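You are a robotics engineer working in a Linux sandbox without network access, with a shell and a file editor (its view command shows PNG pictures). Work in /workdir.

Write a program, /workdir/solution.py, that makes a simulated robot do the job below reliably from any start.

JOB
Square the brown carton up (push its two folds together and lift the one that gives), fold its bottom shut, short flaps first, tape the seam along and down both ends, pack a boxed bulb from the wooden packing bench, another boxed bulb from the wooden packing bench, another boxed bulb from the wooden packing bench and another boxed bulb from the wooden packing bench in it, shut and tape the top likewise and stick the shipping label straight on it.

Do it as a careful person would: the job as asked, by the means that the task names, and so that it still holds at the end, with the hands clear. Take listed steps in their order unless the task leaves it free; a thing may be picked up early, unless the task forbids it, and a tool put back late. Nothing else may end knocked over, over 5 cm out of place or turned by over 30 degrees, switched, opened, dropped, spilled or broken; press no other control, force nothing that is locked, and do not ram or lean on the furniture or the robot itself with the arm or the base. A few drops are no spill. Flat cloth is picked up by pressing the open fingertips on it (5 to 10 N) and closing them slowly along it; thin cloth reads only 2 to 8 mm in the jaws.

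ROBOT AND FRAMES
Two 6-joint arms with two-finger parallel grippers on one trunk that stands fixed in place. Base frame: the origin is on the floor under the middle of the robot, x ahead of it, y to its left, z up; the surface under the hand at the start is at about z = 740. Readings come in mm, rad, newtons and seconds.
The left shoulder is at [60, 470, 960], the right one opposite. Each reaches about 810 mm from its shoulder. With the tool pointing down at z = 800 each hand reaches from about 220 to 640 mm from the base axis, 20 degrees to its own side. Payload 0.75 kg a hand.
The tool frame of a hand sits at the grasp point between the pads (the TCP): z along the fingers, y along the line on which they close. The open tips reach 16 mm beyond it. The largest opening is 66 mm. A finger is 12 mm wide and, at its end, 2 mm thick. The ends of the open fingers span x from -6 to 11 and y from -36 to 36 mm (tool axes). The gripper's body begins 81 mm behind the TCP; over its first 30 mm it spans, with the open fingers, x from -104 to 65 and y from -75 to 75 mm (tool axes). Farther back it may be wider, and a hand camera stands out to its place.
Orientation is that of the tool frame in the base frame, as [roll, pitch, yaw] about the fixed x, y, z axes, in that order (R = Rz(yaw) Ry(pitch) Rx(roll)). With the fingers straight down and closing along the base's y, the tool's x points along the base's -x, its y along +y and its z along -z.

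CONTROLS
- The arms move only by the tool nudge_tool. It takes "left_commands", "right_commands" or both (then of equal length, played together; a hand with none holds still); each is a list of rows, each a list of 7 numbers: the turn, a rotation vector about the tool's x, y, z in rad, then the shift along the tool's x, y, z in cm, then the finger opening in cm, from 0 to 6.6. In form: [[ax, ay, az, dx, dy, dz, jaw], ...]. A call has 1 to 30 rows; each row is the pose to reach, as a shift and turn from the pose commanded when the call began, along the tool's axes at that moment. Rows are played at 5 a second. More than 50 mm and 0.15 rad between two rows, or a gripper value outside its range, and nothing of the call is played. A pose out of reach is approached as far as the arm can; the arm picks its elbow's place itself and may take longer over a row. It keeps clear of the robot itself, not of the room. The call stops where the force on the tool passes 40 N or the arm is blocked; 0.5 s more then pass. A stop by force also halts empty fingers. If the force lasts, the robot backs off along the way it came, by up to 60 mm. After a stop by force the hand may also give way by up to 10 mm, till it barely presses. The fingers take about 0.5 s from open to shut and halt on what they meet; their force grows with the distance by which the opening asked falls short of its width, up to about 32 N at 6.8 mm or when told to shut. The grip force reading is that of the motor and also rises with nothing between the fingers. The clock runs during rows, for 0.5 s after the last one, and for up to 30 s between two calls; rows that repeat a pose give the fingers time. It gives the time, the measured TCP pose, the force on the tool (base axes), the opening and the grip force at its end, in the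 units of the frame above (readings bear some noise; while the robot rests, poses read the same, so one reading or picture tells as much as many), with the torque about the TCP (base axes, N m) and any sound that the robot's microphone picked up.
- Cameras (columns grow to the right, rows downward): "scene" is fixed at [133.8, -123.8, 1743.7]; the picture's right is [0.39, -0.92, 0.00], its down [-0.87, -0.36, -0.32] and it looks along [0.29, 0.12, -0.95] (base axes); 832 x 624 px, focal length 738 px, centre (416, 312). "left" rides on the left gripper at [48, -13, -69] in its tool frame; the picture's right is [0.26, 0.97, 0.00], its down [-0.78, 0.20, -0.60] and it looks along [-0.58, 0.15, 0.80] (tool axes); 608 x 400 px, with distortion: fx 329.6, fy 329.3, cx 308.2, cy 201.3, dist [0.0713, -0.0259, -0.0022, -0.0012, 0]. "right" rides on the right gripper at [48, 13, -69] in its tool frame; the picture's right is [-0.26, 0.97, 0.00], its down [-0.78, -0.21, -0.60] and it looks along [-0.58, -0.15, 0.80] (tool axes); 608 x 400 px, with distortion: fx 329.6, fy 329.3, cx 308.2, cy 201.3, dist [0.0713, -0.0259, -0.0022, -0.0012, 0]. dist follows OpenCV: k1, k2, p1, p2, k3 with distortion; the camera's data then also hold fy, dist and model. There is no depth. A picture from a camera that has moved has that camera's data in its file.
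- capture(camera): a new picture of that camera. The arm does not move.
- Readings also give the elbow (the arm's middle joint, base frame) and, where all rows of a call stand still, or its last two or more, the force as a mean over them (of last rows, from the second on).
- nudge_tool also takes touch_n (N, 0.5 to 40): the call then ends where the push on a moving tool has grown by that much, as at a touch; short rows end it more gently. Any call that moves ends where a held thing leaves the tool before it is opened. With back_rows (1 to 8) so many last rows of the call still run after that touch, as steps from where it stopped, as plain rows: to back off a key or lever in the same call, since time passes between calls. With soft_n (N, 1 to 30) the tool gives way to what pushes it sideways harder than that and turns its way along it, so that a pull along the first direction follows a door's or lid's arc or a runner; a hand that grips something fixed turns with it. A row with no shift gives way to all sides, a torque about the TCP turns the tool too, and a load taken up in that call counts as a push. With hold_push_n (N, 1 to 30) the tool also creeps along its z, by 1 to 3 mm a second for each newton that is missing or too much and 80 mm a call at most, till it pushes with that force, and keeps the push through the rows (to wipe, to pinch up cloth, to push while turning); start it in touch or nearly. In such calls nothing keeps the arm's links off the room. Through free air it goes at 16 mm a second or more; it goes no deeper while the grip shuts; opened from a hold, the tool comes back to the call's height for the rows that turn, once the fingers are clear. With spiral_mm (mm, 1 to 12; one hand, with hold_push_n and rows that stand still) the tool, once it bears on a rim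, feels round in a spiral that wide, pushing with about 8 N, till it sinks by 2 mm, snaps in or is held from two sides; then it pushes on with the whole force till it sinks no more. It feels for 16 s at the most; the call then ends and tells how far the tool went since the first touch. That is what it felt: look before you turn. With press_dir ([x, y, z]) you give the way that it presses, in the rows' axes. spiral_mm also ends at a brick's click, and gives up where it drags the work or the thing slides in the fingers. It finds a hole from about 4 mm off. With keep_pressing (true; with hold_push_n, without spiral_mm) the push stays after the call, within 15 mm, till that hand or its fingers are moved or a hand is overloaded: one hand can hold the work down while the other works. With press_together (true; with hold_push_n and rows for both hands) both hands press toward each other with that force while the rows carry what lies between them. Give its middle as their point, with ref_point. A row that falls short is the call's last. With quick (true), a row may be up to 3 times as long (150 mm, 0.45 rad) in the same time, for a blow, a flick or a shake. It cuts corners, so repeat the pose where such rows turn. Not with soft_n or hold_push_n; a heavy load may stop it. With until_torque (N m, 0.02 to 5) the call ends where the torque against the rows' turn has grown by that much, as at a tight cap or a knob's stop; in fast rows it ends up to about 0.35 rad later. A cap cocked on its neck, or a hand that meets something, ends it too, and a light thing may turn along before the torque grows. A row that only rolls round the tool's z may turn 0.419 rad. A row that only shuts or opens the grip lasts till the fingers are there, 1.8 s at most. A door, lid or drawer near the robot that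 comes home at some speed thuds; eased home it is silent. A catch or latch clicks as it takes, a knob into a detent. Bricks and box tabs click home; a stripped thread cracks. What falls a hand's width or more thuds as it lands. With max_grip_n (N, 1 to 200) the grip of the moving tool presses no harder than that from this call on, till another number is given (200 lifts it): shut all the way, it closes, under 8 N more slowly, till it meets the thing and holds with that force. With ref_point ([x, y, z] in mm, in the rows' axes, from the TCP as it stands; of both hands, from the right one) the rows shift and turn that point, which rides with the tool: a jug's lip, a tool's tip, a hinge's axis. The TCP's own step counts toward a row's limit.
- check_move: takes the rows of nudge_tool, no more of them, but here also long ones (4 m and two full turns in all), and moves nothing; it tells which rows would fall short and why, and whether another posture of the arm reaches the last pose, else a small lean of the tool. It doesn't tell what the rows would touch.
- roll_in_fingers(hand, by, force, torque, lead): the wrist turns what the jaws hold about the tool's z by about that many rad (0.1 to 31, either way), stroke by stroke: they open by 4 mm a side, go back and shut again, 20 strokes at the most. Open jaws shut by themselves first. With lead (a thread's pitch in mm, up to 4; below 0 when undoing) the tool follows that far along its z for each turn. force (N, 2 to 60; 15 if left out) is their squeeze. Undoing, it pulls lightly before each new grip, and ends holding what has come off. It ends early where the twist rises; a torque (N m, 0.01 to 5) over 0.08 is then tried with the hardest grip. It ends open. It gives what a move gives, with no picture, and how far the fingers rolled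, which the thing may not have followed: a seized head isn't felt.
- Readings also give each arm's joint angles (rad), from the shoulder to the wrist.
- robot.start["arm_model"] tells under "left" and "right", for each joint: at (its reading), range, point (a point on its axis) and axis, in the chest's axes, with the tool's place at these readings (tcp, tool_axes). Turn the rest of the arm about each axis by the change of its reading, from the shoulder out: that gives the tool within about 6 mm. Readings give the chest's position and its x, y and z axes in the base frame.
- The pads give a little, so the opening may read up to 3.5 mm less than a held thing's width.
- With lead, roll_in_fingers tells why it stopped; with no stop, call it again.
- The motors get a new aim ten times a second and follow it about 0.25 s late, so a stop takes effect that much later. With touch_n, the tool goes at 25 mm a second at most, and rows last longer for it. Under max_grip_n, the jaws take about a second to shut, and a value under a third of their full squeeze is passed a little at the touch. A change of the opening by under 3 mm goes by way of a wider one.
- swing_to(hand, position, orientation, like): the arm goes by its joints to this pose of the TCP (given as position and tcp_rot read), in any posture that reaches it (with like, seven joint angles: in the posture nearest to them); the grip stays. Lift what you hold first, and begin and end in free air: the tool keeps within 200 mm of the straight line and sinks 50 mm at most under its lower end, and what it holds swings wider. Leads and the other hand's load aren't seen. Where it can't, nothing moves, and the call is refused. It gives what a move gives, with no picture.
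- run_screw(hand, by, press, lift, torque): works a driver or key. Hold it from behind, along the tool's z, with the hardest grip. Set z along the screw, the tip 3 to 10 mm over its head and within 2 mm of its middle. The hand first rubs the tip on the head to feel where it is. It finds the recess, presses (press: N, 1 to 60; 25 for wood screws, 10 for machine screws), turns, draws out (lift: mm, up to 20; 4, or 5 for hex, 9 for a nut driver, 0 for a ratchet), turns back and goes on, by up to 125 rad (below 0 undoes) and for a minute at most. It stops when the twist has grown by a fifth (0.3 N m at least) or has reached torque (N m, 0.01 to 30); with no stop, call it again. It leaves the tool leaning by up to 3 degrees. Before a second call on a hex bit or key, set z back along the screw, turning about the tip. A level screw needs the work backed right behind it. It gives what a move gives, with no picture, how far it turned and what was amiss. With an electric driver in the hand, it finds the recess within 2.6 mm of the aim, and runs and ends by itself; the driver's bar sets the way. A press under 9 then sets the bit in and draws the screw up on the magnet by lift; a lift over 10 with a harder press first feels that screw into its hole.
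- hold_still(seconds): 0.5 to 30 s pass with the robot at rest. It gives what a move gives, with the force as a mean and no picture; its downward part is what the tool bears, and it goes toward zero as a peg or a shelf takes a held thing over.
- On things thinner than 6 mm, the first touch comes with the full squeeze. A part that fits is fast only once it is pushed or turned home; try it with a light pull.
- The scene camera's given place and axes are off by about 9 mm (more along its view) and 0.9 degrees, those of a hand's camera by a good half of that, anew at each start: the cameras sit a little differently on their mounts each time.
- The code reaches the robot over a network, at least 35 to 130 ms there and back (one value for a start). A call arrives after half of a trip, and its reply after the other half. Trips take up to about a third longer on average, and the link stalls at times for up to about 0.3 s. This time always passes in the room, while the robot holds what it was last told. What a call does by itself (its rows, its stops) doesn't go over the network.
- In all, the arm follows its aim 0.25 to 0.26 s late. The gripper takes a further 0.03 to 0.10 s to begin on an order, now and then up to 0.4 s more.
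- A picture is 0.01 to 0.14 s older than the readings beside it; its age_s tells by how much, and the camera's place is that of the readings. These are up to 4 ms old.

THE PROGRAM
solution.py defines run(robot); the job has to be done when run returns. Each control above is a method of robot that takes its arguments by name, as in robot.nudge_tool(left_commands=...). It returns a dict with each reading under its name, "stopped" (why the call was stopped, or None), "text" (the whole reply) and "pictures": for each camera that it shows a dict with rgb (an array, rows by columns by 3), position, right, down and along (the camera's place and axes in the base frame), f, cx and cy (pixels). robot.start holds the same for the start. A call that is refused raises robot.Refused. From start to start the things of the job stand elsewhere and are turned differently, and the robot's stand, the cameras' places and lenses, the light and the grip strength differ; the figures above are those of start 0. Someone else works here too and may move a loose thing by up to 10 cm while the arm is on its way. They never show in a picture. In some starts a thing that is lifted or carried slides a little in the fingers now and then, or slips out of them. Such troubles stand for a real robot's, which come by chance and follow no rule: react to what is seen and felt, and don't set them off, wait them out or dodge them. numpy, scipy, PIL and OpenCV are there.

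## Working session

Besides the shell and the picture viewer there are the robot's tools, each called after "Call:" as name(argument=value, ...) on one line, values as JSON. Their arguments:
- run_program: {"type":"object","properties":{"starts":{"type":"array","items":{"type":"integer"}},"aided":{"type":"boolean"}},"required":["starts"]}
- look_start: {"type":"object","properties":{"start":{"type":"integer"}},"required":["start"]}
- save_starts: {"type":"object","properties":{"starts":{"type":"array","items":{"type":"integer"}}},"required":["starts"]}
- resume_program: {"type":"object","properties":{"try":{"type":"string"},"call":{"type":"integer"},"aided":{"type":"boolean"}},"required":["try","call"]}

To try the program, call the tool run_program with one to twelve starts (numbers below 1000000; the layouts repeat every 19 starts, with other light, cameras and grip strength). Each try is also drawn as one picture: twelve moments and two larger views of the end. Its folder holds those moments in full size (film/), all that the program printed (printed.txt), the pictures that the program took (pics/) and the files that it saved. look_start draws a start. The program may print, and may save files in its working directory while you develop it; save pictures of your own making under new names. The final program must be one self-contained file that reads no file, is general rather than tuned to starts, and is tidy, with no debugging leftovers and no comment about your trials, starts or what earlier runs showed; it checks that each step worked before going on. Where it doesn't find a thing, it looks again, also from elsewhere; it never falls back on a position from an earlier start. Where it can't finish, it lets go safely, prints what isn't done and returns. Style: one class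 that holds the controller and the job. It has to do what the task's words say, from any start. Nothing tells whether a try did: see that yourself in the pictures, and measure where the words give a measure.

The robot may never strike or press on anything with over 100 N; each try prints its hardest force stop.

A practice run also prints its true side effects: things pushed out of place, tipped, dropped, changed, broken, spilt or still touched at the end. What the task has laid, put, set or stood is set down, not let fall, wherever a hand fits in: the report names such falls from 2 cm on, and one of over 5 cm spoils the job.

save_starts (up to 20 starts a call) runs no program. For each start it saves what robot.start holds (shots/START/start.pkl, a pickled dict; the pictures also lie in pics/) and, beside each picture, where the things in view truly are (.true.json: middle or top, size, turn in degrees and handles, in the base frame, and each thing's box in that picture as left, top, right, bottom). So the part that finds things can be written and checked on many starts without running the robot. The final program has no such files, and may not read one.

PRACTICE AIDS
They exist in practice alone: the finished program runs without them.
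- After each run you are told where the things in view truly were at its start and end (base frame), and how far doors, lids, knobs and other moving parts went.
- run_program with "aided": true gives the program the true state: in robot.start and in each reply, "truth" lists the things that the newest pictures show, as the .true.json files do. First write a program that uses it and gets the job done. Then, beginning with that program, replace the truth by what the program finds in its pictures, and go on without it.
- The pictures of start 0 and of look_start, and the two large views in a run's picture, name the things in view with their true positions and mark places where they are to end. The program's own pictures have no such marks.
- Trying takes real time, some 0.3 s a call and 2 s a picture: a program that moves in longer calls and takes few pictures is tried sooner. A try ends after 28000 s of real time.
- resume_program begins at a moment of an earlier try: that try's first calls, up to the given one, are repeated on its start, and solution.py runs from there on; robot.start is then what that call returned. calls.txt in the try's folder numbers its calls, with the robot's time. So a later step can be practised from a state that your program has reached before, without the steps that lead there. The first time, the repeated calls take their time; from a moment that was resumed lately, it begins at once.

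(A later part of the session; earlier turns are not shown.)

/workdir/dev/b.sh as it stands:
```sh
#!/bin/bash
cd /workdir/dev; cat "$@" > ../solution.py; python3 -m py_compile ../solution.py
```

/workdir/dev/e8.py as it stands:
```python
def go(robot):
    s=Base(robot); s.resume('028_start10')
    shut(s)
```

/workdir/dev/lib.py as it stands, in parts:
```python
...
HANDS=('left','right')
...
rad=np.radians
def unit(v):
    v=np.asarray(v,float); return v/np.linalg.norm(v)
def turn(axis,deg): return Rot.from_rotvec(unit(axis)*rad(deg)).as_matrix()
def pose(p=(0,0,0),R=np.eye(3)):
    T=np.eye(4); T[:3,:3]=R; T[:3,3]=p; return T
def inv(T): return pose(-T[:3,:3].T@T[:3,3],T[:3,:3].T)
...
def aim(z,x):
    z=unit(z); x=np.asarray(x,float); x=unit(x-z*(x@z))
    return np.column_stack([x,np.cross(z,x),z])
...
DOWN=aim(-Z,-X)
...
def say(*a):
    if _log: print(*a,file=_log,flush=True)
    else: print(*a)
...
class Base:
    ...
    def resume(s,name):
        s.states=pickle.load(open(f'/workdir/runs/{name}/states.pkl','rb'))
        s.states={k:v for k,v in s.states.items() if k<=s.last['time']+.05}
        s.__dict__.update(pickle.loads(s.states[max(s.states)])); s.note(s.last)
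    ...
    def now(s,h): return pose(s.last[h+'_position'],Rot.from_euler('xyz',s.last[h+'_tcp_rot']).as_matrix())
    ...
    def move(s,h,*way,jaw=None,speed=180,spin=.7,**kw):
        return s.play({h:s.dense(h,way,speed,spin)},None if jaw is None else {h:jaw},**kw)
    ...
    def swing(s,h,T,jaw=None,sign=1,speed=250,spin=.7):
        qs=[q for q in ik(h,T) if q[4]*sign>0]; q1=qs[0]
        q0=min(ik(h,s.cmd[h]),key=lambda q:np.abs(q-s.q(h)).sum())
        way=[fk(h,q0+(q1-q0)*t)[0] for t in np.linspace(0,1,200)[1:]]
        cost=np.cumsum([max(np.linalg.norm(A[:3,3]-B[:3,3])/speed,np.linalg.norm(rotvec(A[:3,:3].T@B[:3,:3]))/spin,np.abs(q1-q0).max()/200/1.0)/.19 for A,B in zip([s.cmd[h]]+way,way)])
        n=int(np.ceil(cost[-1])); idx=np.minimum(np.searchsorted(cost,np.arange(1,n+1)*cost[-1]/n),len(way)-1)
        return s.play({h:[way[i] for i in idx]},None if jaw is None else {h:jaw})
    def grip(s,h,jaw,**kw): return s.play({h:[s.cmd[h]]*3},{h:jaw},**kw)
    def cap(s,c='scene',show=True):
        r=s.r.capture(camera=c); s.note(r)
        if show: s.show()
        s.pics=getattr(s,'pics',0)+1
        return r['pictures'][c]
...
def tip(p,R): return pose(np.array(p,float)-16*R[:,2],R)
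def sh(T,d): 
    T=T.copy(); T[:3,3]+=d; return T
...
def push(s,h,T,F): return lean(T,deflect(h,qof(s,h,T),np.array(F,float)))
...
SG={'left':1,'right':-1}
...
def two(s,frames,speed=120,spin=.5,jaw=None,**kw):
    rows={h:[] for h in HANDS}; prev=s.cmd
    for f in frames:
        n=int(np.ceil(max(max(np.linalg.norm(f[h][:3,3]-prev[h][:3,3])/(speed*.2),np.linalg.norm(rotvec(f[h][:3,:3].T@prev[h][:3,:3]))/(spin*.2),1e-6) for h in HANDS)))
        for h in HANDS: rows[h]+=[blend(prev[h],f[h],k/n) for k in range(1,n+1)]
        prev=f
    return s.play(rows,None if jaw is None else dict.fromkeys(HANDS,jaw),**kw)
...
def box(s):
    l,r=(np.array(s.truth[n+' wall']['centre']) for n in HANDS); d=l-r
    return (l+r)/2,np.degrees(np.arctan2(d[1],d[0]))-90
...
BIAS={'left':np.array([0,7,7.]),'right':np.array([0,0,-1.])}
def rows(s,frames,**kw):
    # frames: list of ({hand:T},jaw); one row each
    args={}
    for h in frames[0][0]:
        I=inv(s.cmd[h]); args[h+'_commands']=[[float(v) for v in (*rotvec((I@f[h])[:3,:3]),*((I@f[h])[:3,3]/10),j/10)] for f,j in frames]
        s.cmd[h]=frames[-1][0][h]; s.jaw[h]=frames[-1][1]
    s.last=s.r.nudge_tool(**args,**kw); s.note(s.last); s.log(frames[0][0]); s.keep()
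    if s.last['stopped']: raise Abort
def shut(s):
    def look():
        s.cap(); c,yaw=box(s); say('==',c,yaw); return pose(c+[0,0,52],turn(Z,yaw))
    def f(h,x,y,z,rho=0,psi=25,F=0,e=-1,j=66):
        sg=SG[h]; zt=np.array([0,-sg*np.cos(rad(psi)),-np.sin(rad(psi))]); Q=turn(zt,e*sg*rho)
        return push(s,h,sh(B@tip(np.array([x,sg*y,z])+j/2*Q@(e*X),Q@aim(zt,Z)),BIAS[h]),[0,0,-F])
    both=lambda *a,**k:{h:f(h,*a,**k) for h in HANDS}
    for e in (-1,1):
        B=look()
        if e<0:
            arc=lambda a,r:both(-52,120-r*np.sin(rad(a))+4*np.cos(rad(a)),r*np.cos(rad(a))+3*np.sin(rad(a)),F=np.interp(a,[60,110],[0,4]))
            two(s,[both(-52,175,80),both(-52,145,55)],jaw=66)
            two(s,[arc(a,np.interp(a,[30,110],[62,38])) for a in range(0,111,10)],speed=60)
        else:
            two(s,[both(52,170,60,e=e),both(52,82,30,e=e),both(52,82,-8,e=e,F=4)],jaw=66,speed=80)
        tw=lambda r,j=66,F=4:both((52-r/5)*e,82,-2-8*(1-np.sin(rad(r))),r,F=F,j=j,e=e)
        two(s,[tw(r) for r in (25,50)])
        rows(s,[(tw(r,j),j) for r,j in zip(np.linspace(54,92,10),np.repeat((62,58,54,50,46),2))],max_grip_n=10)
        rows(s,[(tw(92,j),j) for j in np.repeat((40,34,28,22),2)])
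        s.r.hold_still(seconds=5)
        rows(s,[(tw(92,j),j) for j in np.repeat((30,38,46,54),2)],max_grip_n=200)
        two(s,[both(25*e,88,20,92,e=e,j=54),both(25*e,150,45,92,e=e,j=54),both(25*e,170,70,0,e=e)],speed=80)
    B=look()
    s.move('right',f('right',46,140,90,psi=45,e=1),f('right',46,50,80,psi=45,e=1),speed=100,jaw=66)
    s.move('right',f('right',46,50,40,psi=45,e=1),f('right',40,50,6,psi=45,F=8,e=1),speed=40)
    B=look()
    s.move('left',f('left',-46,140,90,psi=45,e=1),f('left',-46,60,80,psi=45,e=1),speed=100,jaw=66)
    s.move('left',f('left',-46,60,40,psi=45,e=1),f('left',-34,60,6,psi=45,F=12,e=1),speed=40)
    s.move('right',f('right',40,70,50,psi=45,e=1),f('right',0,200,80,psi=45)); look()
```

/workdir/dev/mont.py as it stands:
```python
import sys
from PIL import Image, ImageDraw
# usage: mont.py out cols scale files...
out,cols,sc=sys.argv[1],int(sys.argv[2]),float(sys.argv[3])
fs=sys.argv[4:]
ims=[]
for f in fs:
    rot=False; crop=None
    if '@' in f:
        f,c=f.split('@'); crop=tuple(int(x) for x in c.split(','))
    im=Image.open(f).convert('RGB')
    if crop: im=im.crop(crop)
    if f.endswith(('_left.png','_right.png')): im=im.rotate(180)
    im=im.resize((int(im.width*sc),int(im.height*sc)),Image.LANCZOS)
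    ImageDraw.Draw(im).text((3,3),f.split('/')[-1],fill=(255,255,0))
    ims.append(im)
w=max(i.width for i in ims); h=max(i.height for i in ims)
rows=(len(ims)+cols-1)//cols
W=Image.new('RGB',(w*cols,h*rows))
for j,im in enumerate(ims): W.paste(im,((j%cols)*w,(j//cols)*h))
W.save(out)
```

```bash
cd /workdir; cat $(ls -d runs/* | tail -1)/log.txt | cut -c1-200 | tail -n +8; tail -1 $(ls -d runs/* | tail -1)/calls.txt
```

```text
t168.9 l p[301 71 968] e[-7 -7 14] F[-0 -4 13] j63.6
t168.9 r p[314 -102 961] e[-2 3 15] F[-0 -0 11] j64.6
   T: carton[293, -19, 876] y-87 t90 fbf=7 lbf=88 rbf=85
t172.1 l p[336 78 964] e[-2 -2 11] F[0 -2 10] j43.9
t172.1 r p[336 -98 956] e[-10 7 11] F[-3 1 9] j44.5
   T: carton[300, -18, 876] y-87 t90 fbf=49 lbf=94 rbf=89
t174.3 l p[336 79 959] e[-1 -6 16] F[2 -6 12] j29.2
t174.3 r p[339 -100 950] e[-7 10 15] F[-1 4 9] j32.6
   T: carton[301, -18, 876] y-87 t90 fbf=58 lbf=91 rbf=90
t182.2 l p[336 75 967] e[-2 -3 11] F[0 -2 12] j51.0
t182.2 r p[339 -97 959] e[-7 6 10] F[-3 2 9] j51.3
   T: fbf=46 lbf=94 rbf=89
t187.7 l p[308 173 1007] e[-3 -1 -5] F[2 -1 0] j54.1
t187.7 r p[328 -201 1002] e[1 0 -2] F[4 1 -1] j53.7
   T: carton[300, -72, 876] y-87 t90 fbf=28 lbf=88 rbf=80
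== [381.5 -71.5 876. ] 3.062287085400058
t192.3 l p[462 39 944] e[3 1 20] F[-2 5 17] j66.0
t192.3 r p[472 -166 932] e[2 -1 14] F[0 -1 9] j65.6
   T: carton[302, -73, 876] y-87 t90 lbf=98 rbf=94
t195.0 l p[446 28 970] e[8 1 19] F[3 -3 16] j64.9
t195.0 r p[450 -154 961] e[2 1 16] F[-1 -1 14] j63.9
   T: bbf=14 carton[306, -73, 876] y-87 t90 lbf=88 rbf=86
t197.6 l p[416 28 965] e[8 2 14] F[5 -6 12] j44.2
t197.6 r p[415 -155 954] e[-2 3 9] F[-1 -1 11] j43.5
   T: bbf=61 carton[301, -75, 876] y-87 t90 lbf=94 lw=89 rbf=90
t199.9 l p[412 28 960] e[3 -3 19] F[4 -6 12] j27.9
t199.9 r p[414 -158 946] e[-4 5 11] F[-3 0 9] j24.5
   T: bbf=70 carton[300, -75, 876] y-87 t90 lbf=90
t207.8 l p[409 24 969] e[0 -1 14] F[2 -4 12] j51.7
t207.8 r p[414 -153 959] e[-3 3 10] F[-2 -0 10] j51.7
   T: bbf=58 carton[300, -75, 876] y-86 t90 lbf=93 rbf=89
t213.6 l p[423 125 1008] e[-6 2 -4] F[-3 1 0] j54.1
t213.6 r p[445 -254 1004] e[-4 -1 -0] F[-2 -0 -0] j54.4
   T: bbf=38 carton[294, -70, 876] y-85 t90 lbf=85 rbf=87
== [375.5 -63.  876. ] 5.429158907217129
t216.0 r p[455 -120 1021] e[-5 -3 3] F[-3 -2 -1] j66.0
   T: btf=-1
t219.1 r p[456 -124 942] e[6 -2 13] F[2 -0 7] j66.0
   T: bbf=40 btf=-2 carton[257, -64, 876] y-89 t90 lbf=86
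== [339. -64. 876.] 0.4696270196896535
t222.1 l p[320 18 1020] e[-5 4 -6] F[-2 3 0] j66.0
t225.5 l p[316 10 960] e[-16 -12 32] F[-9 10 26] j66.0
   T: bbf=69 btf=4 carton[271, -61, 876] y-93 t90 fbf=38 lbf=89 lw=90 rbf=88
t227.8 r p[308 -275 1018] e[0 1 -1] F[2 1 1] j66.0
   T: bbf=39 carton[269, -52, 876] y-108 t90 fbf=31 ftf=-1 lbf=111 rbf=86
== [346.5 -77.5 876. ] -18.43494882292201
123 227.9 s capture
```

```bash
cd /workdir/dev; python3 - <<'E'
s=open('lib.py').read()
s=s[:s.index("def shut(")]
s+='''def shut(s):
    def look():
        s.cap(); c,yaw=box(s); say('==',c,yaw); return pose(c+[4,0,52],turn(Z,yaw))
    def f(h,x,y,z,rho=0,psi=25,F=0,e=-1,j=66,Fx=0):
        sg=SG[h]; zt=np.array([0,-sg*np.cos(rad(psi)),-np.sin(rad(psi))]); Q=turn(zt,e*sg*rho)
        return push(s,h,sh(B@tip(np.array([x,sg*y,z])+j/2*Q@(e*X),Q@aim(zt,Z)),BIAS[h]),[Fx,0,-F])
    both=lambda *a,**k:{h:f(h,*a,**k) for h in HANDS}
    for e in (-1,1):
        B=look()
        if e<0:
            arc=lambda a,r:both(-42,120-r*np.sin(rad(a))+4*np.cos(rad(a)),r*np.cos(rad(a))+3*np.sin(rad(a)),F=np.interp(a,[60,110],[0,4]))
            two(s,[both(-42,175,80),both(-42,145,55)],jaw=66)
            two(s,[arc(a,np.interp(a,[30,110],[62,38])) for a in range(0,111,10)],speed=60)
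        else:
            two(s,[both(42,170,60,e=e),both(42,82,30,e=e),both(42,82,-8,e=e,F=4)],jaw=66,speed=80)
        tw=lambda r,j=66,F=4:both((42-r/5)*e,82,-2-8*(1-np.sin(rad(r))),r,F=F,j=j,e=e)
        two(s,[tw(r) for r in (25,50)])
        rows(s,[(tw(r,j),j) for r,j in zip(np.linspace(54,92,10),np.repeat((61,56,51,46,41),2))],max_grip_n=12)
        rows(s,[(tw(92,j),j) for j in np.repeat((36,31,26,21),2)])
        s.r.hold_still(seconds=5)
        rows(s,[(tw(92,j),j) for j in np.repeat((30,42,54,66),2)],max_grip_n=200)
        two(s,[tw(60),tw(30),both(30*e,88,24,10,e=e),both(30*e,170,60,0,e=e)],speed=100)
    B=look()
    def arc(h,a):
        e=-SG[h]; r=np.interp(a,[30,90],[62,50]); F=np.interp(a,[30,60,80,90],[0,5,6,10])
        return f(h,e*(82-r*np.sin(rad(a))+3*np.cos(rad(a))),4,4+r*np.cos(rad(a))+2*np.sin(rad(a)),psi=45,e=e,F=F*np.sin(rad(a)),Fx=-e*F*np.cos(rad(a)))
    two(s,[{h:f(h,-SG[h]*75,y,110,psi=45,e=-SG[h]) for h in HANDS} for y in (150,4)]+[{h:arc(h,10) for h in HANDS}])
    two(s,[{h:arc(h,a) for h in HANDS} for a in range(20,91,10)],speed=50); s.r.hold_still(seconds=5)
    s.move('left',arc('left',60),f('left',-50,10,85,psi=45),f('left',-50,70,90,psi=45),speed=100)
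    B=look()
    s.move('left',f('left',-38,70,80,psi=45,e=1),speed=100)
    s.move('left',f('left',-38,70,40,psi=45,e=1),f('left',-33,70,6,psi=45,F=12,e=1),speed=40)
    s.move('right',f('right',40,10,50,psi=45,e=1),f('right',0,200,80,psi=45)); look()
'''
open('lib.py','w').write(s)
E
./b.sh lib.py e8.py
```

```text
(no output)
```

Call:
resume_program(try="028_start10", call=98, aided=true)

```text
start 10: the program ran to its end; ended at 216 s after 19 calls; force stops 0; side effects: none; picture: runs/036_start10/film.png
truly, at the start (base frame, mm): brown carton middle [390.0, -40.0, 742.0], turned -90.0 degrees; boxed bulb middle [467.0, 173.0, 764.0], turned 148.0 degrees; brown carton inside top [340.0, -40.0, 823.0], turned -90.0 degrees; boxed bulb middle [309.0, 265.0, 764.0], turned -4.0 degrees; boxed bulb middle [435.0, 264.0, 764.0], turned 5.0 degrees; boxed bulb middle [303.0, 170.0, 764.0], turned 3.0 degrees; shipping label middle [575.0, 215.0, 815.0], turned -90.0 degrees; brown carton left bottom flap middle [298.0, 0.0, 748.0], turned to 0.0 degrees (shut 90.0, open 0.0); brown carton front bottom flap middle [294.0, -40.0, 742.0], turned to 0.0 degrees (shut 90.0, open 0.0); label feeder middle [601.0, 215.0, 777.0], turned -90.0 degrees; brown carton left wall middle [390.0, 0.0, 748.0], turned to 2.0 degrees (shut 90.0, open 0.0); brown carton back bottom flap middle [294.0, -200.0, 751.0], turned to 0.0 degrees (shut 90.0, open 0.0); brown carton back wall middle [390.0, -200.0, 751.0], turned to 178.0 degrees (shut 90.0, open 0.0); brown carton left top flap middle [482.0, 0.0, 748.0], turned to 0.0 degrees (shut 90.0, open 0.0); brown carton front top flap middle [486.0, -40.0, 742.0], turned to 0.0 degrees (shut 90.0,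 open 0.0); brown carton back top flap middle [486.0, -200.0, 751.0], turned to 0.0 degrees (shut 90.0, open 0.0)
truly, at the end (base frame, mm): brown carton middle [351.0, 66.0, 876.0], turned -65.0 degrees; boxed bulb middle [275.0, 376.0, 764.0], turned 88.0 degrees; brown carton inside top [425.0, 100.0, 926.0], turned -65.0 degrees; boxed bulb middle [420.0, 376.0, 764.0], turned 89.0 degrees; boxed bulb middle [491.0, 377.0, 764.0], turned -94.0 degrees; boxed bulb middle [348.0, 374.0, 764.0], turned 89.0 degrees; shipping label middle [575.0, 215.0, 815.0], turned -90.0 degrees; brown carton left bottom flap middle [390.0, 175.0, 930.0], turned to 86.8 degrees (shut 90.0, open 0.0); brown carton front bottom flap middle [365.0, 72.0, 970.0], turned to 22.3 degrees (shut 90.0, open 0.0); brown carton left wall middle [373.0, 212.0, 876.0], turned to 90.7 degrees (shut 90.0, open 0.0); brown carton back bottom flap middle [476.0, 127.0, 964.0], turned to 37.4 degrees (shut 90.0, open 0.0); brown carton right bottom flap middle [459.0, 28.0, 932.0], turned to 84.9 degrees (shut 90.0, open 0.0); brown carton right wall middle [477.0, -9.0, 876.0], turned to 90.7 degrees (shut 90.0, open 0.0); brown carton back wall middle [498.0, 137.0, 876.0], turned to 89.3 degrees (shut 90.0, open 0.0); carton leaflet middle [644.0, -90.0, 873.0], turned -90.0 degrees; brown carton left top flap middle [373.0, 211.0, 784.0], turned to 1.4 degrees (shut 90.0, open 0.0)
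truly, parts that move: brown carton left bottom flap turns from 90 (shut) to 0 (open) degrees: 0 at the start, 0 to 99.1 on the way, 86.8 at the end; brown carton front bottom flap turns from 90 (shut) to 0 (open) degrees: 0 at the start, -1.5 to 64.9 on the way, 22.3 at the end; brown carton left wall turns from 90 (shut) to 0 (open) degrees: 2 at the start, 2 to 92 on the way, 90.7 at the end; brown carton back bottom flap turns from 90 (shut) to 0 (open) degrees: 0 at the start, -1.4 to 73.5 on the way, 37.4 at the end; brown carton back wall turns from 90 (shut) to 0 (open) degrees: 178 at the start, 88 to 178 on the way, 89.3 at the end; brown carton left top flap turns from 90 (shut) to 0 (open) degrees: 0 at the start, 0 to 1.4 on the way, 1.4 at the end; brown carton front top flap turns from 90 (shut) to 0 (open) degrees: 0 at the start, -1.3 to 0.5 on the way, -1.3 at the end; brown carton back top flap turns from 90 (shut) to 0 (open) degrees: 0 at the start, 0 to 5.6 on the way, 5.6 at the end
ABORT
```

```bash
cd /workdir; cat $(ls -d runs/* | tail -1)/log.txt | cut -c1-200 | tail -n +8 | grep -v " r p"; tail -1 $(ls -d runs/* | tail -1)/calls.txt
```

```text
t168.9 l p[317 72 968] e[-5 -6 14] F[0 -3 13] j63.6
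   T: carton[296, -18, 876] y-87 t90 fbf=16 lbf=89 rbf=85
t172.2 l p[349 77 964] e[-3 -4 13] F[-0 -1 13] j43.5
   T: carton[304, -17, 876] y-86 t90 fbf=56 lbf=94 rbf=90
t174.5 l p[350 79 959] e[-1 -7 17] F[2 -6 13] j26.5
   T: carton[305, -17, 876] y-86 t90 fbf=65 lbf=89
t182.4 l p[349 72 972] e[-4 -4 10] F[1 -4 11] j62.6
   T: carton[305, -18, 876] y-86 t90 fbf=44 lbf=93 rbf=89
t187.3 l p[308 173 997] e[-1 -1 -5] F[2 -2 -2] j66.0
   T: carton[301, -18, 876] y-86 t90 fbf=34 lbf=88 rbf=82
== [383.5 -15.5 876. ] 4.001826580109821
t191.9 l p[456 96 943] e[3 1 18] F[-1 5 16] j66.0
   T: carton[303, -18, 876] y-86 t90 lbf=98 rbf=94
t194.6 l p[442 85 969] e[9 2 17] F[3 -2 15] j65.3
   T: bbf=18 carton[307, -18, 876] y-86 t90 lbf=88 rbf=87
t197.7 l p[411 85 962] e[8 3 12] F[6 -4 10] j39.4
   T: bbf=65 carton[302, -19, 876] y-85 t90 lbf=94 lw=89 rbf=90
t200.6 l p[407 86 957] e[5 -1 16] F[5 -4 12] j25.8
   T: bbf=74 carton[301, -19, 876] y-85 t90 lbf=92 lw=88
t208.6 l p[404 77 973] e[1 -0 12] F[2 -2 13] j63.2
   T: bbf=44 carton[300, -19, 876] y-85 t90 lbf=93
t213.4 l p[435 177 996] e[-3 -3 -6] F[3 -2 1] j66.0
   T: bbf=61 carton[388, 54, 911] y-66 t104 fbf=20 ftf=-1 lbf=89 lw=92 rbf=88
   T: btf=6 carton[388, 53, 910] y-66 t104
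== [459.   89.  890.5] 24.24920441040139
t215.8 l p[347 192 1041] e[-12 126 15] F[2 -1 0] j66.0
   T: bbf=37 carton[351, 66, 876] y-65 t90 fbf=22 lbf=87 lw=91 rbf=85
   >> right hand out of reach, approached as far as the arm can: row 7 (row 7: the arm is stretched; short by 23.0 mm and 0.035 rad)
117 215.8 s nudge_tool
```

```bash
cd /workdir/dev; python3 - <<'E'
s=open('lib.py').read()
s=s.replace("two(s,[tw(60),tw(30),both(30*e,88,24,10,e=e),both(30*e,170,60,0,e=e)],speed=100)","two(s,[both(22*e,86,24,92,e=e),both(22*e,175,36,92,e=e),both(22*e,180,60,0,e=e)],speed=100)")
open('lib.py','w').write(s)
E
./b.sh lib.py e8.py
```

```text
(no output)
```

Call:
resume_program(try="028_start10", call=98, aided=true)

```text
start 10: the program ran to its end; ended at 238 s after 27 calls; force stops 0; side effects: bulb carton back bottom is still touched; bulb carton front bottom is still touched; picture: runs/037_start10/film.png
truly, at the start (base frame, mm): brown carton middle [390.0, -40.0, 742.0], turned -90.0 degrees; boxed bulb middle [467.0, 173.0, 764.0], turned 148.0 degrees; brown carton inside top [340.0, -40.0, 823.0], turned -90.0 degrees; boxed bulb middle [309.0, 265.0, 764.0], turned -4.0 degrees; boxed bulb middle [435.0, 264.0, 764.0], turned 5.0 degrees; boxed bulb middle [303.0, 170.0, 764.0], turned 3.0 degrees; shipping label middle [575.0, 215.0, 815.0], turned -90.0 degrees; brown carton left bottom flap middle [298.0, 0.0, 748.0], turned to 0.0 degrees (shut 90.0, open 0.0); brown carton front bottom flap middle [294.0, -40.0, 742.0], turned to 0.0 degrees (shut 90.0, open 0.0); label feeder middle [601.0, 215.0, 777.0], turned -90.0 degrees; brown carton left wall middle [390.0, 0.0, 748.0], turned to 2.0 degrees (shut 90.0, open 0.0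); brown carton back bottom flap middle [294.0, -200.0, 751.0], turned to 0.0 degrees (shut 90.0, open 0.0); brown carton back wall middle [390.0, -200.0, 751.0], turned to 178.0 degrees (shut 90.0, open 0.0); brown carton left top flap middle [482.0, 0.0, 748.0], turned to 0.0 degrees (shut 90.0, open 0.0); brown carton front top flap middle [486.0, -40.0, 742.0], turned to 0.0 degrees (shut 90.0, open 0.0); brown carton back top flap middle [486.0, -200.0, 751.0], turned to 0.0 degrees (shut 90.0, open 0.0)
truly, at the end (base frame, mm): brown carton middle [307.0, -9.0, 876.0], turned -89.0 degrees; boxed bulb middle [275.0, 376.0, 764.0], turned 88.0 degrees; brown carton inside top [389.0, -8.0, 926.0], turned -89.0 degrees; boxed bulb middle [420.0, 376.0, 764.0], turned 89.0 degrees; boxed bulb middle [491.0, 377.0, 764.0], turned -94.0 degrees; boxed bulb middle [348.0, 374.0, 764.0], turned 89.0 degrees; shipping label middle [575.0, 215.0, 815.0], turned -90.0 degrees; brown carton left bottom flap middle [388.0, 73.0, 928.0], turned to 90.0 degrees (shut 90.0, open 0.0); brown carton left wall middle [388.0, 114.0, 876.0], turned to 89.9 degrees (shut 90.0, open 0.0); brown carton front bottom flap middle [348.0, -8.0, 932.0], turned to 90.3 degrees (shut 90.0, open 0.0); brown carton back bottom flap middle [430.0, -8.0, 933.0], turned to 89.1 degrees (shut 90.0, open 0.0); brown carton back wall middle [471.0, -7.0, 876.0], turned to 90.1 degrees (shut 90.0, open 0.0); brown carton right bottom flap middle [390.0, -89.0, 928.0], turned to 90.0 degrees (shut 90.0, open 0.0); brown carton left top flap middle [388.0, 113.0, 784.0], turned to 1.0 degrees (shut 90.0, open 0.0); brown carton right wall middle [390.0, -130.0, 876.0], turned to 89.9 degrees (shut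 90.0, open 0.0); brown carton front top flap middle [306.0, -9.0, 780.0], turned to -1.6 degrees (shut 90.0, open 0.0)
truly, parts that move: brown carton left bottom flap turns from 90 (shut) to 0 (open) degrees: 0 at the start, 0 to 98.9 on the way, 90 at the end; brown carton front bottom flap turns from 90 (shut) to 0 (open) degrees: 0 at the start, -1.5 to 90.3 on the way, 90.3 at the end; brown carton left wall turns from 90 (shut) to 0 (open) degrees: 2 at the start, 2 to 89.9 on the way, 89.9 at the end; brown carton back bottom flap turns from 90 (shut) to 0 (open) degrees: 0 at the start, -1.3 to 90.3 on the way, 89.1 at the end; brown carton back wall turns from 90 (shut) to 0 (open) degrees: 178 at the start, 90.1 to 178 on the way, 90.1 at the end; brown carton left top flap turns from 90 (shut) to 0 (open) degrees: 0 at the start, 0 to 1.1 on the way, 1 at the end; brown carton front top flap turns from 90 (shut) to 0 (open) degrees: 0 at the start, -1.6 to 1.7 on the way, -1.6 at the end; brown carton back top flap turns from 90 (shut) to 0 (open) degrees: 0 at the start, -1.1 to 1.6 on the way, 1.6 at the end
```

```bash
cd /workdir; cat $(ls -d runs/* | tail -1)/log.txt | cut -c1-200 | tail -n +19 | grep -v " r p"; tail -1 $(ls -d runs/* | tail -1)/calls.txt
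```

```text
   T: fbf=45 lbf=93 rbf=89
t187.6 l p[313 185 996] e[-3 0 -5] F[4 -2 -1] j66.0
   T: carton[306, -8, 876] y-89 t90 fbf=35 lbf=88 rbf=82
== [388.5 -10.5 876. ] 0.7073193685442618
t192.2 l p[467 97 944] e[3 1 19] F[-1 4 15] j66.0
   T: carton[309, -8, 876] y-89 t90 lbf=98 rbf=94
t194.9 l p[452 87 970] e[8 2 18] F[4 -4 15] j65.3
   T: bbf=18 carton[312, -9, 876] y-89 t90 lbf=89 rbf=87
t198.0 l p[420 88 963] e[7 2 13] F[6 -4 10] j39.4
   T: bbf=66 carton[308, -9, 876] y-89 t90 lbf=94 rbf=90
t200.3 l p[416 88 959] e[3 -2 18] F[1 -2 13] j26.2
   T: bbf=73 carton[306, -9, 876] y-89 t90 lbf=90
t208.2 l p[413 80 974] e[1 -1 12] F[2 -1 12] j62.9
   T: bbf=45 carton[305, -9, 876] y-89 t90 lbf=94
t213.7 l p[439 192 999] e[-6 0 -3] F[-2 0 1] j66.0
   T: bbf=40 carton[303, -9, 876] y-89 t90 lbf=86 lw=90 rbf=86
== [384.5  -8.  876. ] 0.7044208113800892
t217.9 l p[277 15 1012] e[-4 2 0] F[1 1 1] j66.0
   T: btf=-1 ftf=2
t221.8 l p[320 15 951] e[1 -4 18] F[1 -2 16] j66.0
   T: bbf=90 fbf=90 ftf=1 lbf=90 rbf=90
t230.3 l p[302 78 1027] e[-3 -1 -10] F[3 -2 1] j66.0
   T: btf=0 carton[304, -9, 876] y-89 t90 fbf=52
== [385.5  -8.  876. ] 0.7044208113800892
t231.9 l p[378 84 1021] e[-5 3 -5] F[-3 2 -1] j66.0
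t235.3 l p[384 83 954] e[-0 -4 24] F[-2 3 21] j66.0
   T: btf=2 carton[306, -9, 876] y-89 t90 fbf=90
   T: bbf=89 carton[307, -9, 876] y-89 t90 ftf=-2
== [389.  -8. 876.] 0.4696270196896535
125 237.9 s capture
```

```bash
cd /workdir/dev; cat >> lib.py <<'E'
def gunR(d,phi):
    d=unit(d); u=-(d*np.cos(rad(phi))+Z*np.sin(rad(phi))); w=np.cross(Z,d)
    return np.column_stack([u,np.cross(w,u),w])
def held(beta): return pose([-200,34,0],turn(Y,-beta)@DOWN)
def gun_frame(t):
    R=turn(Z,t['yaw']); return pose(np.array(t['centre'])+R@[142,-51,0],R)
E
cat > e9.py <<'E'
def go(robot):
    s=Base(robot); s.resume('037_start10')
    G=gun_frame({'yaw':5,'centre':[424,-448,769]}); s.G0=G
    s.swing('right',G@held(0)@pose([0,0,-120]),jaw=50)
    s.move('right',G@held(0),speed=60)
    s.grip('right',0)
    s.move('right',sh(G@held(0),[0,0,120]),speed=60)
    s.move('right',sh(G@held(0),[0,0,300]))
    H=held(63)
    W=lambda y,z,phi,x=389: pose([x,y,z],gunR(Y,phi))@H
    s.swing('right',W(-220,900,115),spin=.5)
    s.cap(); s.cap('left'); say(s.truth['red tape gun'], (s.now('right')@inv(H)).round(2))
    s.move('right',W(-170,890,115),speed=60)
    s.move('right',W(-110,890,115),speed=20,touch_n=5)
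    y=(s.now('right')@inv(H))[1,3]; say(y); s.cap(); s.cap('left')
    s.move('right',W(y+12,890,115),speed=20); s.cap()
    s.move('right',W(y+12,935,115),speed=30); s.cap(); s.cap('left')
    s.move('right',W(y+15,945,115),W(y+25,938,115),W(y+70,935,115),speed=30); s.cap(); s.cap('left')
    s.move('right',W(y+120,935,115),speed=30); s.cap(); s.cap('left')
E
./b.sh lib.py e9.py
```

```text
(no output)
```

Call:
resume_program(try="037_start10", call=125, aided=true)

```text
start 10: the program ran to its end; ended at 274 s after 24 calls; force stops 0; side effects: bulb carton back bottom is still touched; bulb carton front bottom is still touched; tape gun is still touched; picture: runs/038_start10/film.png
truly, at the start (base frame, mm): brown carton middle [390.0, -40.0, 742.0], turned -90.0 degrees; boxed bulb middle [467.0, 173.0, 764.0], turned 148.0 degrees; brown carton inside top [340.0, -40.0, 823.0], turned -90.0 degrees; boxed bulb middle [309.0, 265.0, 764.0], turned -4.0 degrees; boxed bulb middle [435.0, 264.0, 764.0], turned 5.0 degrees; boxed bulb middle [303.0, 170.0, 764.0], turned 3.0 degrees; shipping label middle [575.0, 215.0, 815.0], turned -90.0 degrees; brown carton left bottom flap middle [298.0, 0.0, 748.0], turned to 0.0 degrees (shut 90.0, open 0.0); brown carton front bottom flap middle [294.0, -40.0, 742.0], turned to 0.0 degrees (shut 90.0, open 0.0); label feeder middle [601.0, 215.0, 777.0], turned -90.0 degrees; brown carton left wall middle [390.0, 0.0, 748.0], turned to 2.0 degrees (shut 90.0, open 0.0); brown carton back bottom flap middle [294.0, -200.0, 751.0], turned to 0.0 degrees (shut 90.0, open 0.0); brown carton back wall middle [390.0, -200.0, 751.0], turned to 178.0 degrees (shut 90.0, open 0.0); brown carton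 left top flap middle [482.0, 0.0, 748.0], turned to 0.0 degrees (shut 90.0, open 0.0); brown carton front top flap middle [486.0, -40.0, 742.0], turned to 0.0 degrees (shut 90.0, open 0.0); brown carton back top flap middle [486.0, -200.0, 751.0], turned to 0.0 degrees (shut 90.0, open 0.0)
truly, at the end (base frame, mm): brown carton middle [309.0, 0.0, 876.0], turned -91.0 degrees; boxed bulb middle [275.0, 376.0, 764.0], turned 88.0 degrees; brown carton inside top [391.0, -2.0, 926.0], turned -91.0 degrees; boxed bulb middle [420.0, 376.0, 764.0], turned 89.0 degrees; boxed bulb middle [491.0, 377.0, 764.0], turned -94.0 degrees; boxed bulb middle [348.0, 374.0, 764.0], turned 89.0 degrees; shipping label middle [575.0, 215.0, 815.0], turned -90.0 degrees; brown carton left bottom flap middle [393.0, 79.0, 929.0], turned to 89.4 degrees (shut 90.0, open 0.0); brown carton left wall middle [393.0, 120.0, 876.0], turned to 89.9 degrees (shut 90.0, open 0.0); brown carton front bottom flap middle [350.0, -1.0, 935.0], turned to 85.7 degrees (shut 90.0, open 0.0); brown carton back bottom flap middle [432.0, -3.0, 936.0], turned to 85.1 degrees (shut 90.0, open 0.0); red tape gun middle [398.0, -191.0, 1021.0], turned 171.0 degrees; brown carton back wall middle [473.0, -3.0, 876.0], turned to 90.1 degrees (shut 90.0, open 0.0); brown carton right bottom flap middle [390.0, -83.0, 929.0], turned to 89.4 degrees (shut 90.0, open 0.0); brown carton front top flap middle [308.0, 0.0, 780.0], turned to -2.0 degrees (shut 90.0, open 0.0); brown carton right wall middle [389.0, -124.0, 876.0], turned to 89.9 degrees (shut 90.0, open 0.0)
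truly, parts that move: brown carton left bottom flap turns from 90 (shut) to 0 (open) degrees: 0 at the start, 0 to 98.9 on the way, 89.4 at the end; brown carton front bottom flap turns from 90 (shut) to 0 (open) degrees: 0 at the start, -1.5 to 90.3 on the way, 85.7 at the end; brown carton left wall turns from 90 (shut) to 0 (open) degrees: 2 at the start, 2 to 90 on the way, 89.9 at the end; brown carton back bottom flap turns from 90 (shut) to 0 (open) degrees: 0 at the start, -1.3 to 90.3 on the way, 85.1 at the end; brown carton back wall turns from 90 (shut) to 0 (open) degrees: 178 at the start, 90 to 178 on the way, 90.1 at the end; brown carton left top flap turns from 90 (shut) to 0 (open) degrees: 0 at the start, 0 to 1.1 on the way, 1 at the end; brown carton front top flap turns from 90 (shut) to 0 (open) degrees: 0 at the start, -2 to 1.7 on the way, -2 at the end; brown carton back top flap turns from 90 (shut) to 0 (open) degrees: 0 at the start, -1.1 to 3.1 on the way, 3.1 at the end
```

```bash
cd /workdir; R=$(ls -d runs/* | tail -1); cat $R/log.txt | cut -c1-200 ; ls $R/pics/*.png; grep -n "" $R/calls.txt | tail -22 | cut -d: -f2 | tr '\n' ';'
```

```text
t241.4 r p[368 -466 888] e[0 4 -1] F[0 0 1] j49.6
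   T: bbf=89 carton[307, -9, 876] y-89 t90 fbf=90 ftf=-2 gun[424, -448, 769] y5 t0 label[575, 215, 815] y-90 t0 lbf=90 ltf=1 lw=90 rbf=90
t244.3 r p[368 -466 768] e[1 4 -1] F[0 -0 0] j49.6
t245.7 r p[369 -466 768] e[1 4 -2] F[1 -1 6] j21.8
   T: gun[424, -445, 769] y3 t0
t248.4 r p[360 -467 875] e[-8 3 -14] F[1 1 -6] j21.8
   T: gun[412, -444, 843] y6 t32
t250.1 r p[363 -472 1052] e[-5 -2 -16] F[-0 -0 -6] j21.8
   T: gun[397, -448, 995] y10 t61
t257.0 r p[389 -347 1056] e[-0 -4 -10] F[3 0 -3] j21.8
   T: gun[375, -327, 989] y102 t79
t258.0 r p[388 -340 1057] e[-1 -5 -10] F[3 2 -3] j21.8
   T: gun[378, -326, 988] y102 t85
   T: gun[378, -325, 989] y102 t85
   T: btf=2
{'name': 'red tape gun', 'centre': [378.0, -325.0, 989.0], 'size': [307.0, 125.0, 58.0], 'yaw': 102.0, 'tilt': 85, 'foot_top_z': [821.0, 1156.0], 'handles': [[387.0, -351.0, 1080.0]]} [[  -0.02   -0.0
 [   0.43   -0.9    -0.   -223.44]
 [  -0.9    -0.43    0.03  891.25]
 [   0.      0.      0.      1.  ]]
t260.0 r p[383 -291 1048] e[-6 -5 -9] F[-2 -0 -5] j21.8
   T: gun[373, -277, 979] y103 t85
t263.4 r p[389 -254 1047] e[0 0 0] F[-0 -0 -3] j21.8
   T: bbf=88 carton[308, -9, 876] y-89 t90 fbf=89 gun[381, -246, 977] y103 t86
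   STOP stopped in row 14 (right hand): the force on the tool changed by as much as was 
-145.7111098933937
   T: gun[380, -246, 976] y103 t86
t264.9 r p[389 -255 1047] e[-0 -6 -10] F[-2 -2 -6] j21.8
   T: bbf=87 btf=3 fbf=88 gun[380, -246, 976] y103 t85
t267.3 r p[391 -254 1087] e[2 -5 -15] F[1 -3 -6] j21.8
   T: fbf=87 gun[381, -245, 1016] y105 t85
   T: gun[381, -245, 1017] y105 t85
t270.9 r p[399 -216 1093] e[10 -24 -8] F[-1 -10 -6] j25.5
   T: bbf=86 carton[309, -9, 876] y-90 t90 fbf=86 gun[393, -222, 1020] y114 t88
   >> heard: rip
   T: carton[309, -8, 876] y-90 t90
   T: gun[393, -221, 1020] y115 t88
t273.6 r p[405 -169 1096] e[16 -28 -6] F[-2 -13 -5] j35.4
   T: bbf=85 carton[309, -1, 876] y-91 t90 gun[398, -191, 1021] y171 t84
   T: carton[309, 0, 876] y-91 t90 lbf=89 rbf=89
runs/038_start10/pics/161_scene.png
runs/038_start10/pics/170_scene.png
runs/038_start10/pics/171_left.png
runs/038_start10/pics/174_scene.png
runs/038_start10/pics/175_left.png
runs/038_start10/pics/177_scene.png
runs/038_start10/pics/179_scene.png
runs/038_start10/pics/180_left.png
runs/038_start10/pics/182_scene.png
runs/038_start10/pics/183_left.png
runs/038_start10/pics/185_scene.png
runs/038_start10/pics/186_left.png
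128 245.7 s nudge_tool;129 248.4 s nudge_tool;130 250.1 s nudge_tool;131 257.0 s nudge_tool;132 258.0 s nudge_tool;133 258.2 s capture;134 258.3 s capture;135 260.0 s nudge_tool;136 263.4 s nudge_tool;137 263.5 s capture;138 263.7 s capture;139 264.9 s nudge_tool;140 265.1 s capture;141 267.3 s nudge_tool;142 267.4 s capture;143 267.6 s capture;144 270.9 s nudge_tool;145 271.0 s capture;146 271.2 s capture;147 273.6 s nudge_tool;148 273.8 s capture;149 273.9 s capture;
```

```bash
cd /workdir/runs/038_start10/pics; python3 ../../../dev/mont.py /tmp/m.png 3 1.4 174_scene.png@330,230,630,500 179_scene.png@330,230,630,500 185_scene.png@330,230,630,500;  python3 ../../../dev/mont.py /tmp/m2.png 2 1.0 175_left.png 180_left.png 183_left.png 186_left.png
```

```text
(no output)
```

View /tmp/m.png

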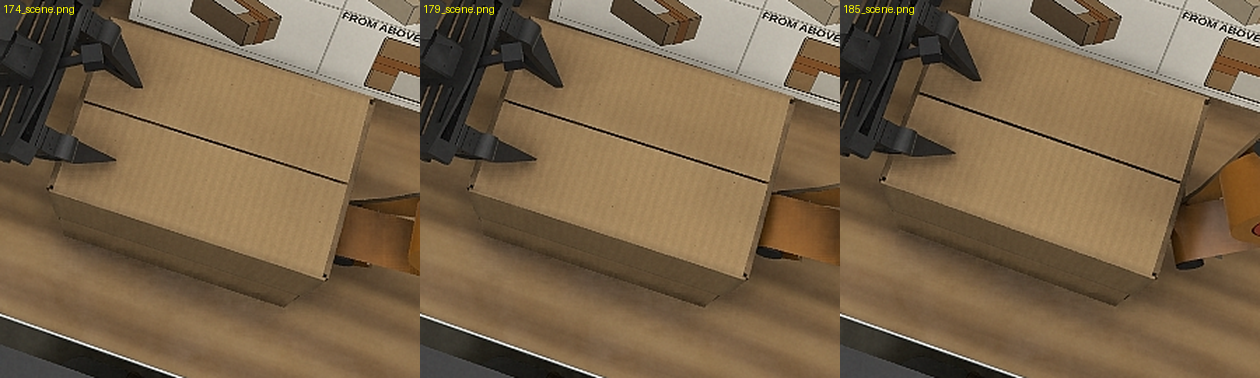

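View /tmp/m2.png

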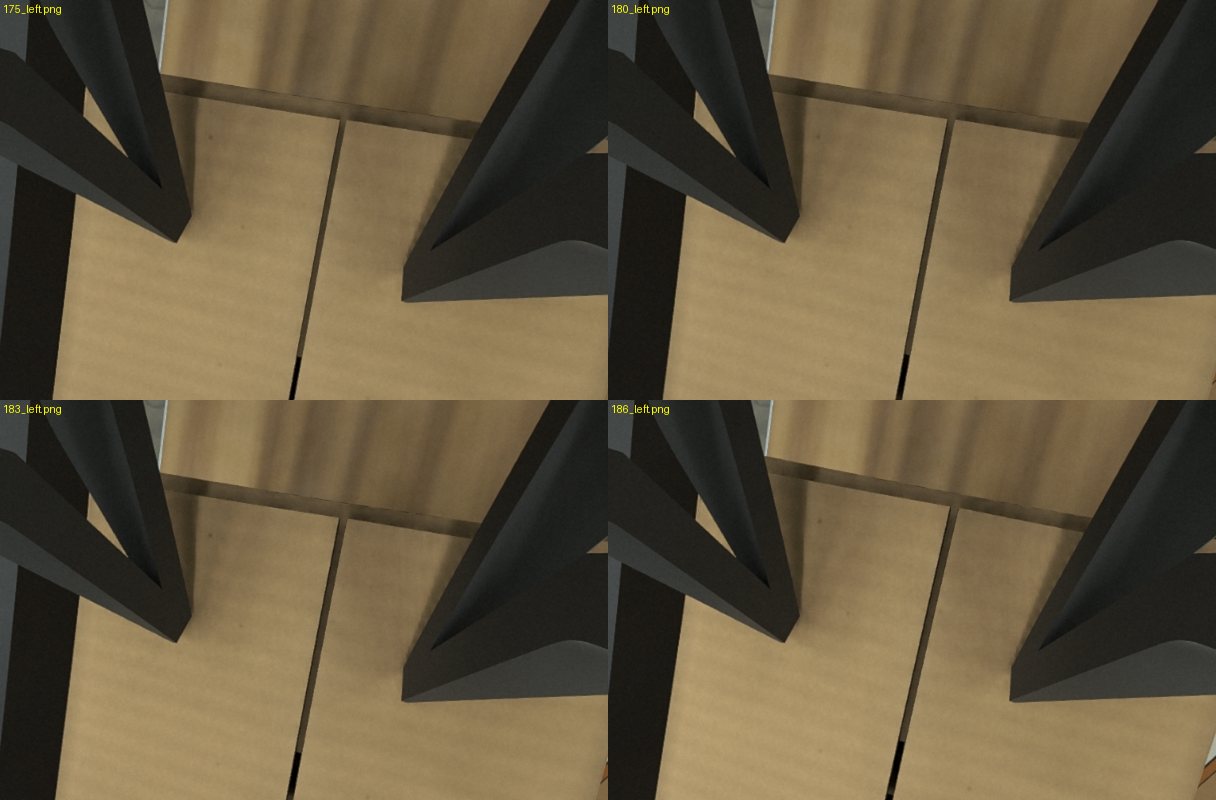

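```bash
cd /workdir/dev; cat > e9.py <<'E'
def go(robot):
    s=Base(robot); s.resume('038_start10'); s.lax=1
    T=s.now('right'); s.move('right',T,speed=40)
    for k in (1,2,3):
        s.move('right',sh(T,[0,-30*k,10*k]),speed=30); s.cap()
E
./b.sh lib.py e9.py
```

```text
(no output)
```

Call:
resume_program(try="038_start10", call=146, aided=true)

```text
start 10: the program ran to its end; ended at 279 s after 7 calls; force stops 0; side effects: bulb carton back bottom is still touched; bulb carton front bottom is still touched; tape gun is still touched; picture: runs/039_start10/film.png
truly, at the start (base frame, mm): brown carton middle [390.0, -40.0, 742.0], turned -90.0 degrees; boxed bulb middle [467.0, 173.0, 764.0], turned 148.0 degrees; brown carton inside top [340.0, -40.0, 823.0], turned -90.0 degrees; boxed bulb middle [309.0, 265.0, 764.0], turned -4.0 degrees; boxed bulb middle [435.0, 264.0, 764.0], turned 5.0 degrees; boxed bulb middle [303.0, 170.0, 764.0], turned 3.0 degrees; shipping label middle [575.0, 215.0, 815.0], turned -90.0 degrees; brown carton left bottom flap middle [298.0, 0.0, 748.0], turned to 0.0 degrees (shut 90.0, open 0.0); brown carton front bottom flap middle [294.0, -40.0, 742.0], turned to 0.0 degrees (shut 90.0, open 0.0); label feeder middle [601.0, 215.0, 777.0], turned -90.0 degrees; brown carton left wall middle [390.0, 0.0, 748.0], turned to 2.0 degrees (shut 90.0, open 0.0); brown carton back bottom flap middle [294.0, -200.0, 751.0], turned to 0.0 degrees (shut 90.0, open 0.0); brown carton back wall middle [390.0, -200.0, 751.0], turned to 178.0 degrees (shut 90.0, open 0.0); brown carton left top flap middle [482.0, 0.0, 748.0], turned to 0.0 degrees (shut 90.0, open 0.0); brown carton front top flap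 middle [486.0, -40.0, 742.0], turned to 0.0 degrees (shut 90.0, open 0.0); brown carton back top flap middle [486.0, -200.0, 751.0], turned to 0.0 degrees (shut 90.0, open 0.0)
truly, at the end (base frame, mm): brown carton middle [309.0, -8.0, 876.0], turned -90.0 degrees; boxed bulb middle [275.0, 376.0, 764.0], turned 88.0 degrees; brown carton inside top [390.0, -8.0, 926.0], turned -90.0 degrees; boxed bulb middle [420.0, 376.0, 764.0], turned 89.0 degrees; boxed bulb middle [491.0, 377.0, 764.0], turned -94.0 degrees; boxed bulb middle [348.0, 374.0, 764.0], turned 89.0 degrees; shipping label middle [575.0, 215.0, 815.0], turned -90.0 degrees; brown carton left bottom flap middle [390.0, 74.0, 929.0], turned to 89.4 degrees (shut 90.0, open 0.0); brown carton left wall middle [390.0, 114.0, 876.0], turned to 90.0 degrees (shut 90.0, open 0.0); brown carton front bottom flap middle [349.0, -8.0, 936.0], turned to 84.7 degrees (shut 90.0, open 0.0); red tape gun middle [393.0, -304.0, 1043.0], turned 108.0 degrees; brown carton back bottom flap middle [432.0, -7.0, 936.0], turned to 84.5 degrees (shut 90.0, open 0.0); brown carton back wall middle [472.0, -7.0, 876.0], turned to 90.0 degrees (shut 90.0, open 0.0); brown carton right bottom flap middle [391.0, -89.0, 929.0], turned to 89.4 degrees (shut 90.0, open 0.0); brown carton front top flap middle [307.0, -8.0, 780.0], turned to -2.0 degrees (shut 90.0, open 0.0); brown carton back top flap middle [470.0, -7.0, 780.0], turned to 3.1 degrees (shut 90.0, open 0.0)
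truly, parts that move: brown carton left bottom flap turns from 90 (shut) to 0 (open) degrees: 0 at the start, 0 to 90 on the way, 89.4 at the end; brown carton front bottom flap turns from 90 (shut) to 0 (open) degrees: 0 at the start, 0 to 90.3 on the way, 84.7 at the end; brown carton left wall turns from 90 (shut) to 0 (open) degrees: 2 at the start, 2 to 90 on the way, 90 at the end; brown carton back bottom flap turns from 90 (shut) to 0 (open) degrees: 0 at the start, 0 to 89.1 on the way, 84.5 at the end; brown carton back wall turns from 90 (shut) to 0 (open) degrees: 178 at the start, 90 to 178 on the way, 90 at the end; brown carton left top flap turns from 90 (shut) to 0 (open) degrees: 0 at the start, 0 to 0 on the way, 0 at the end; brown carton front top flap turns from 90 (shut) to 0 (open) degrees: 0 at the start, -2 to 0 on the way, -2 at the end; brown carton back top flap turns from 90 (shut) to 0 (open) degrees: 0 at the start, 0 to 3.1 on the way, 3.1 at the end
```

```bash
cd /workdir; R=$(ls -d runs/* | tail -1); cat $R/log.txt | cut -c1-200 ; python3 dev/mont.py /tmp/m.png 3 1.2 $(for f in $(ls $R/pics/*scene.png | tail -3); do echo $f@450,250,800,580; done)
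```

```text
t272.6 r p[400 -216 1093] e[0 -1 -1] F[1 -1 -2] j25.2
   T: bbf=85 carton[309, -8, 876] y-90 t90 fbf=86 ftf=-2 gun[393, -222, 1019] y114 t88 label[575, 215, 815] y-90 t0 lbf=90 lw=90 rbf=90
t274.5 r p[402 -244 1097] e[2 1 -7] F[3 3 -3] j23.8
   T: fbf=85 gun[393, -245, 1022] y108 t88 lbf=89 rbf=89
t276.5 r p[402 -273 1107] e[2 2 -7] F[2 2 -4] j23.8
   T: gun[394, -274, 1032] y107 t88
   T: gun[393, -274, 1032] y107 t88
t278.7 r p[401 -304 1117] e[1 1 -6] F[2 1 -3] j23.5
   T: bbf=84 gun[393, -304, 1043] y107 t88
   T: gun[393, -304, 1043] y108 t88
```

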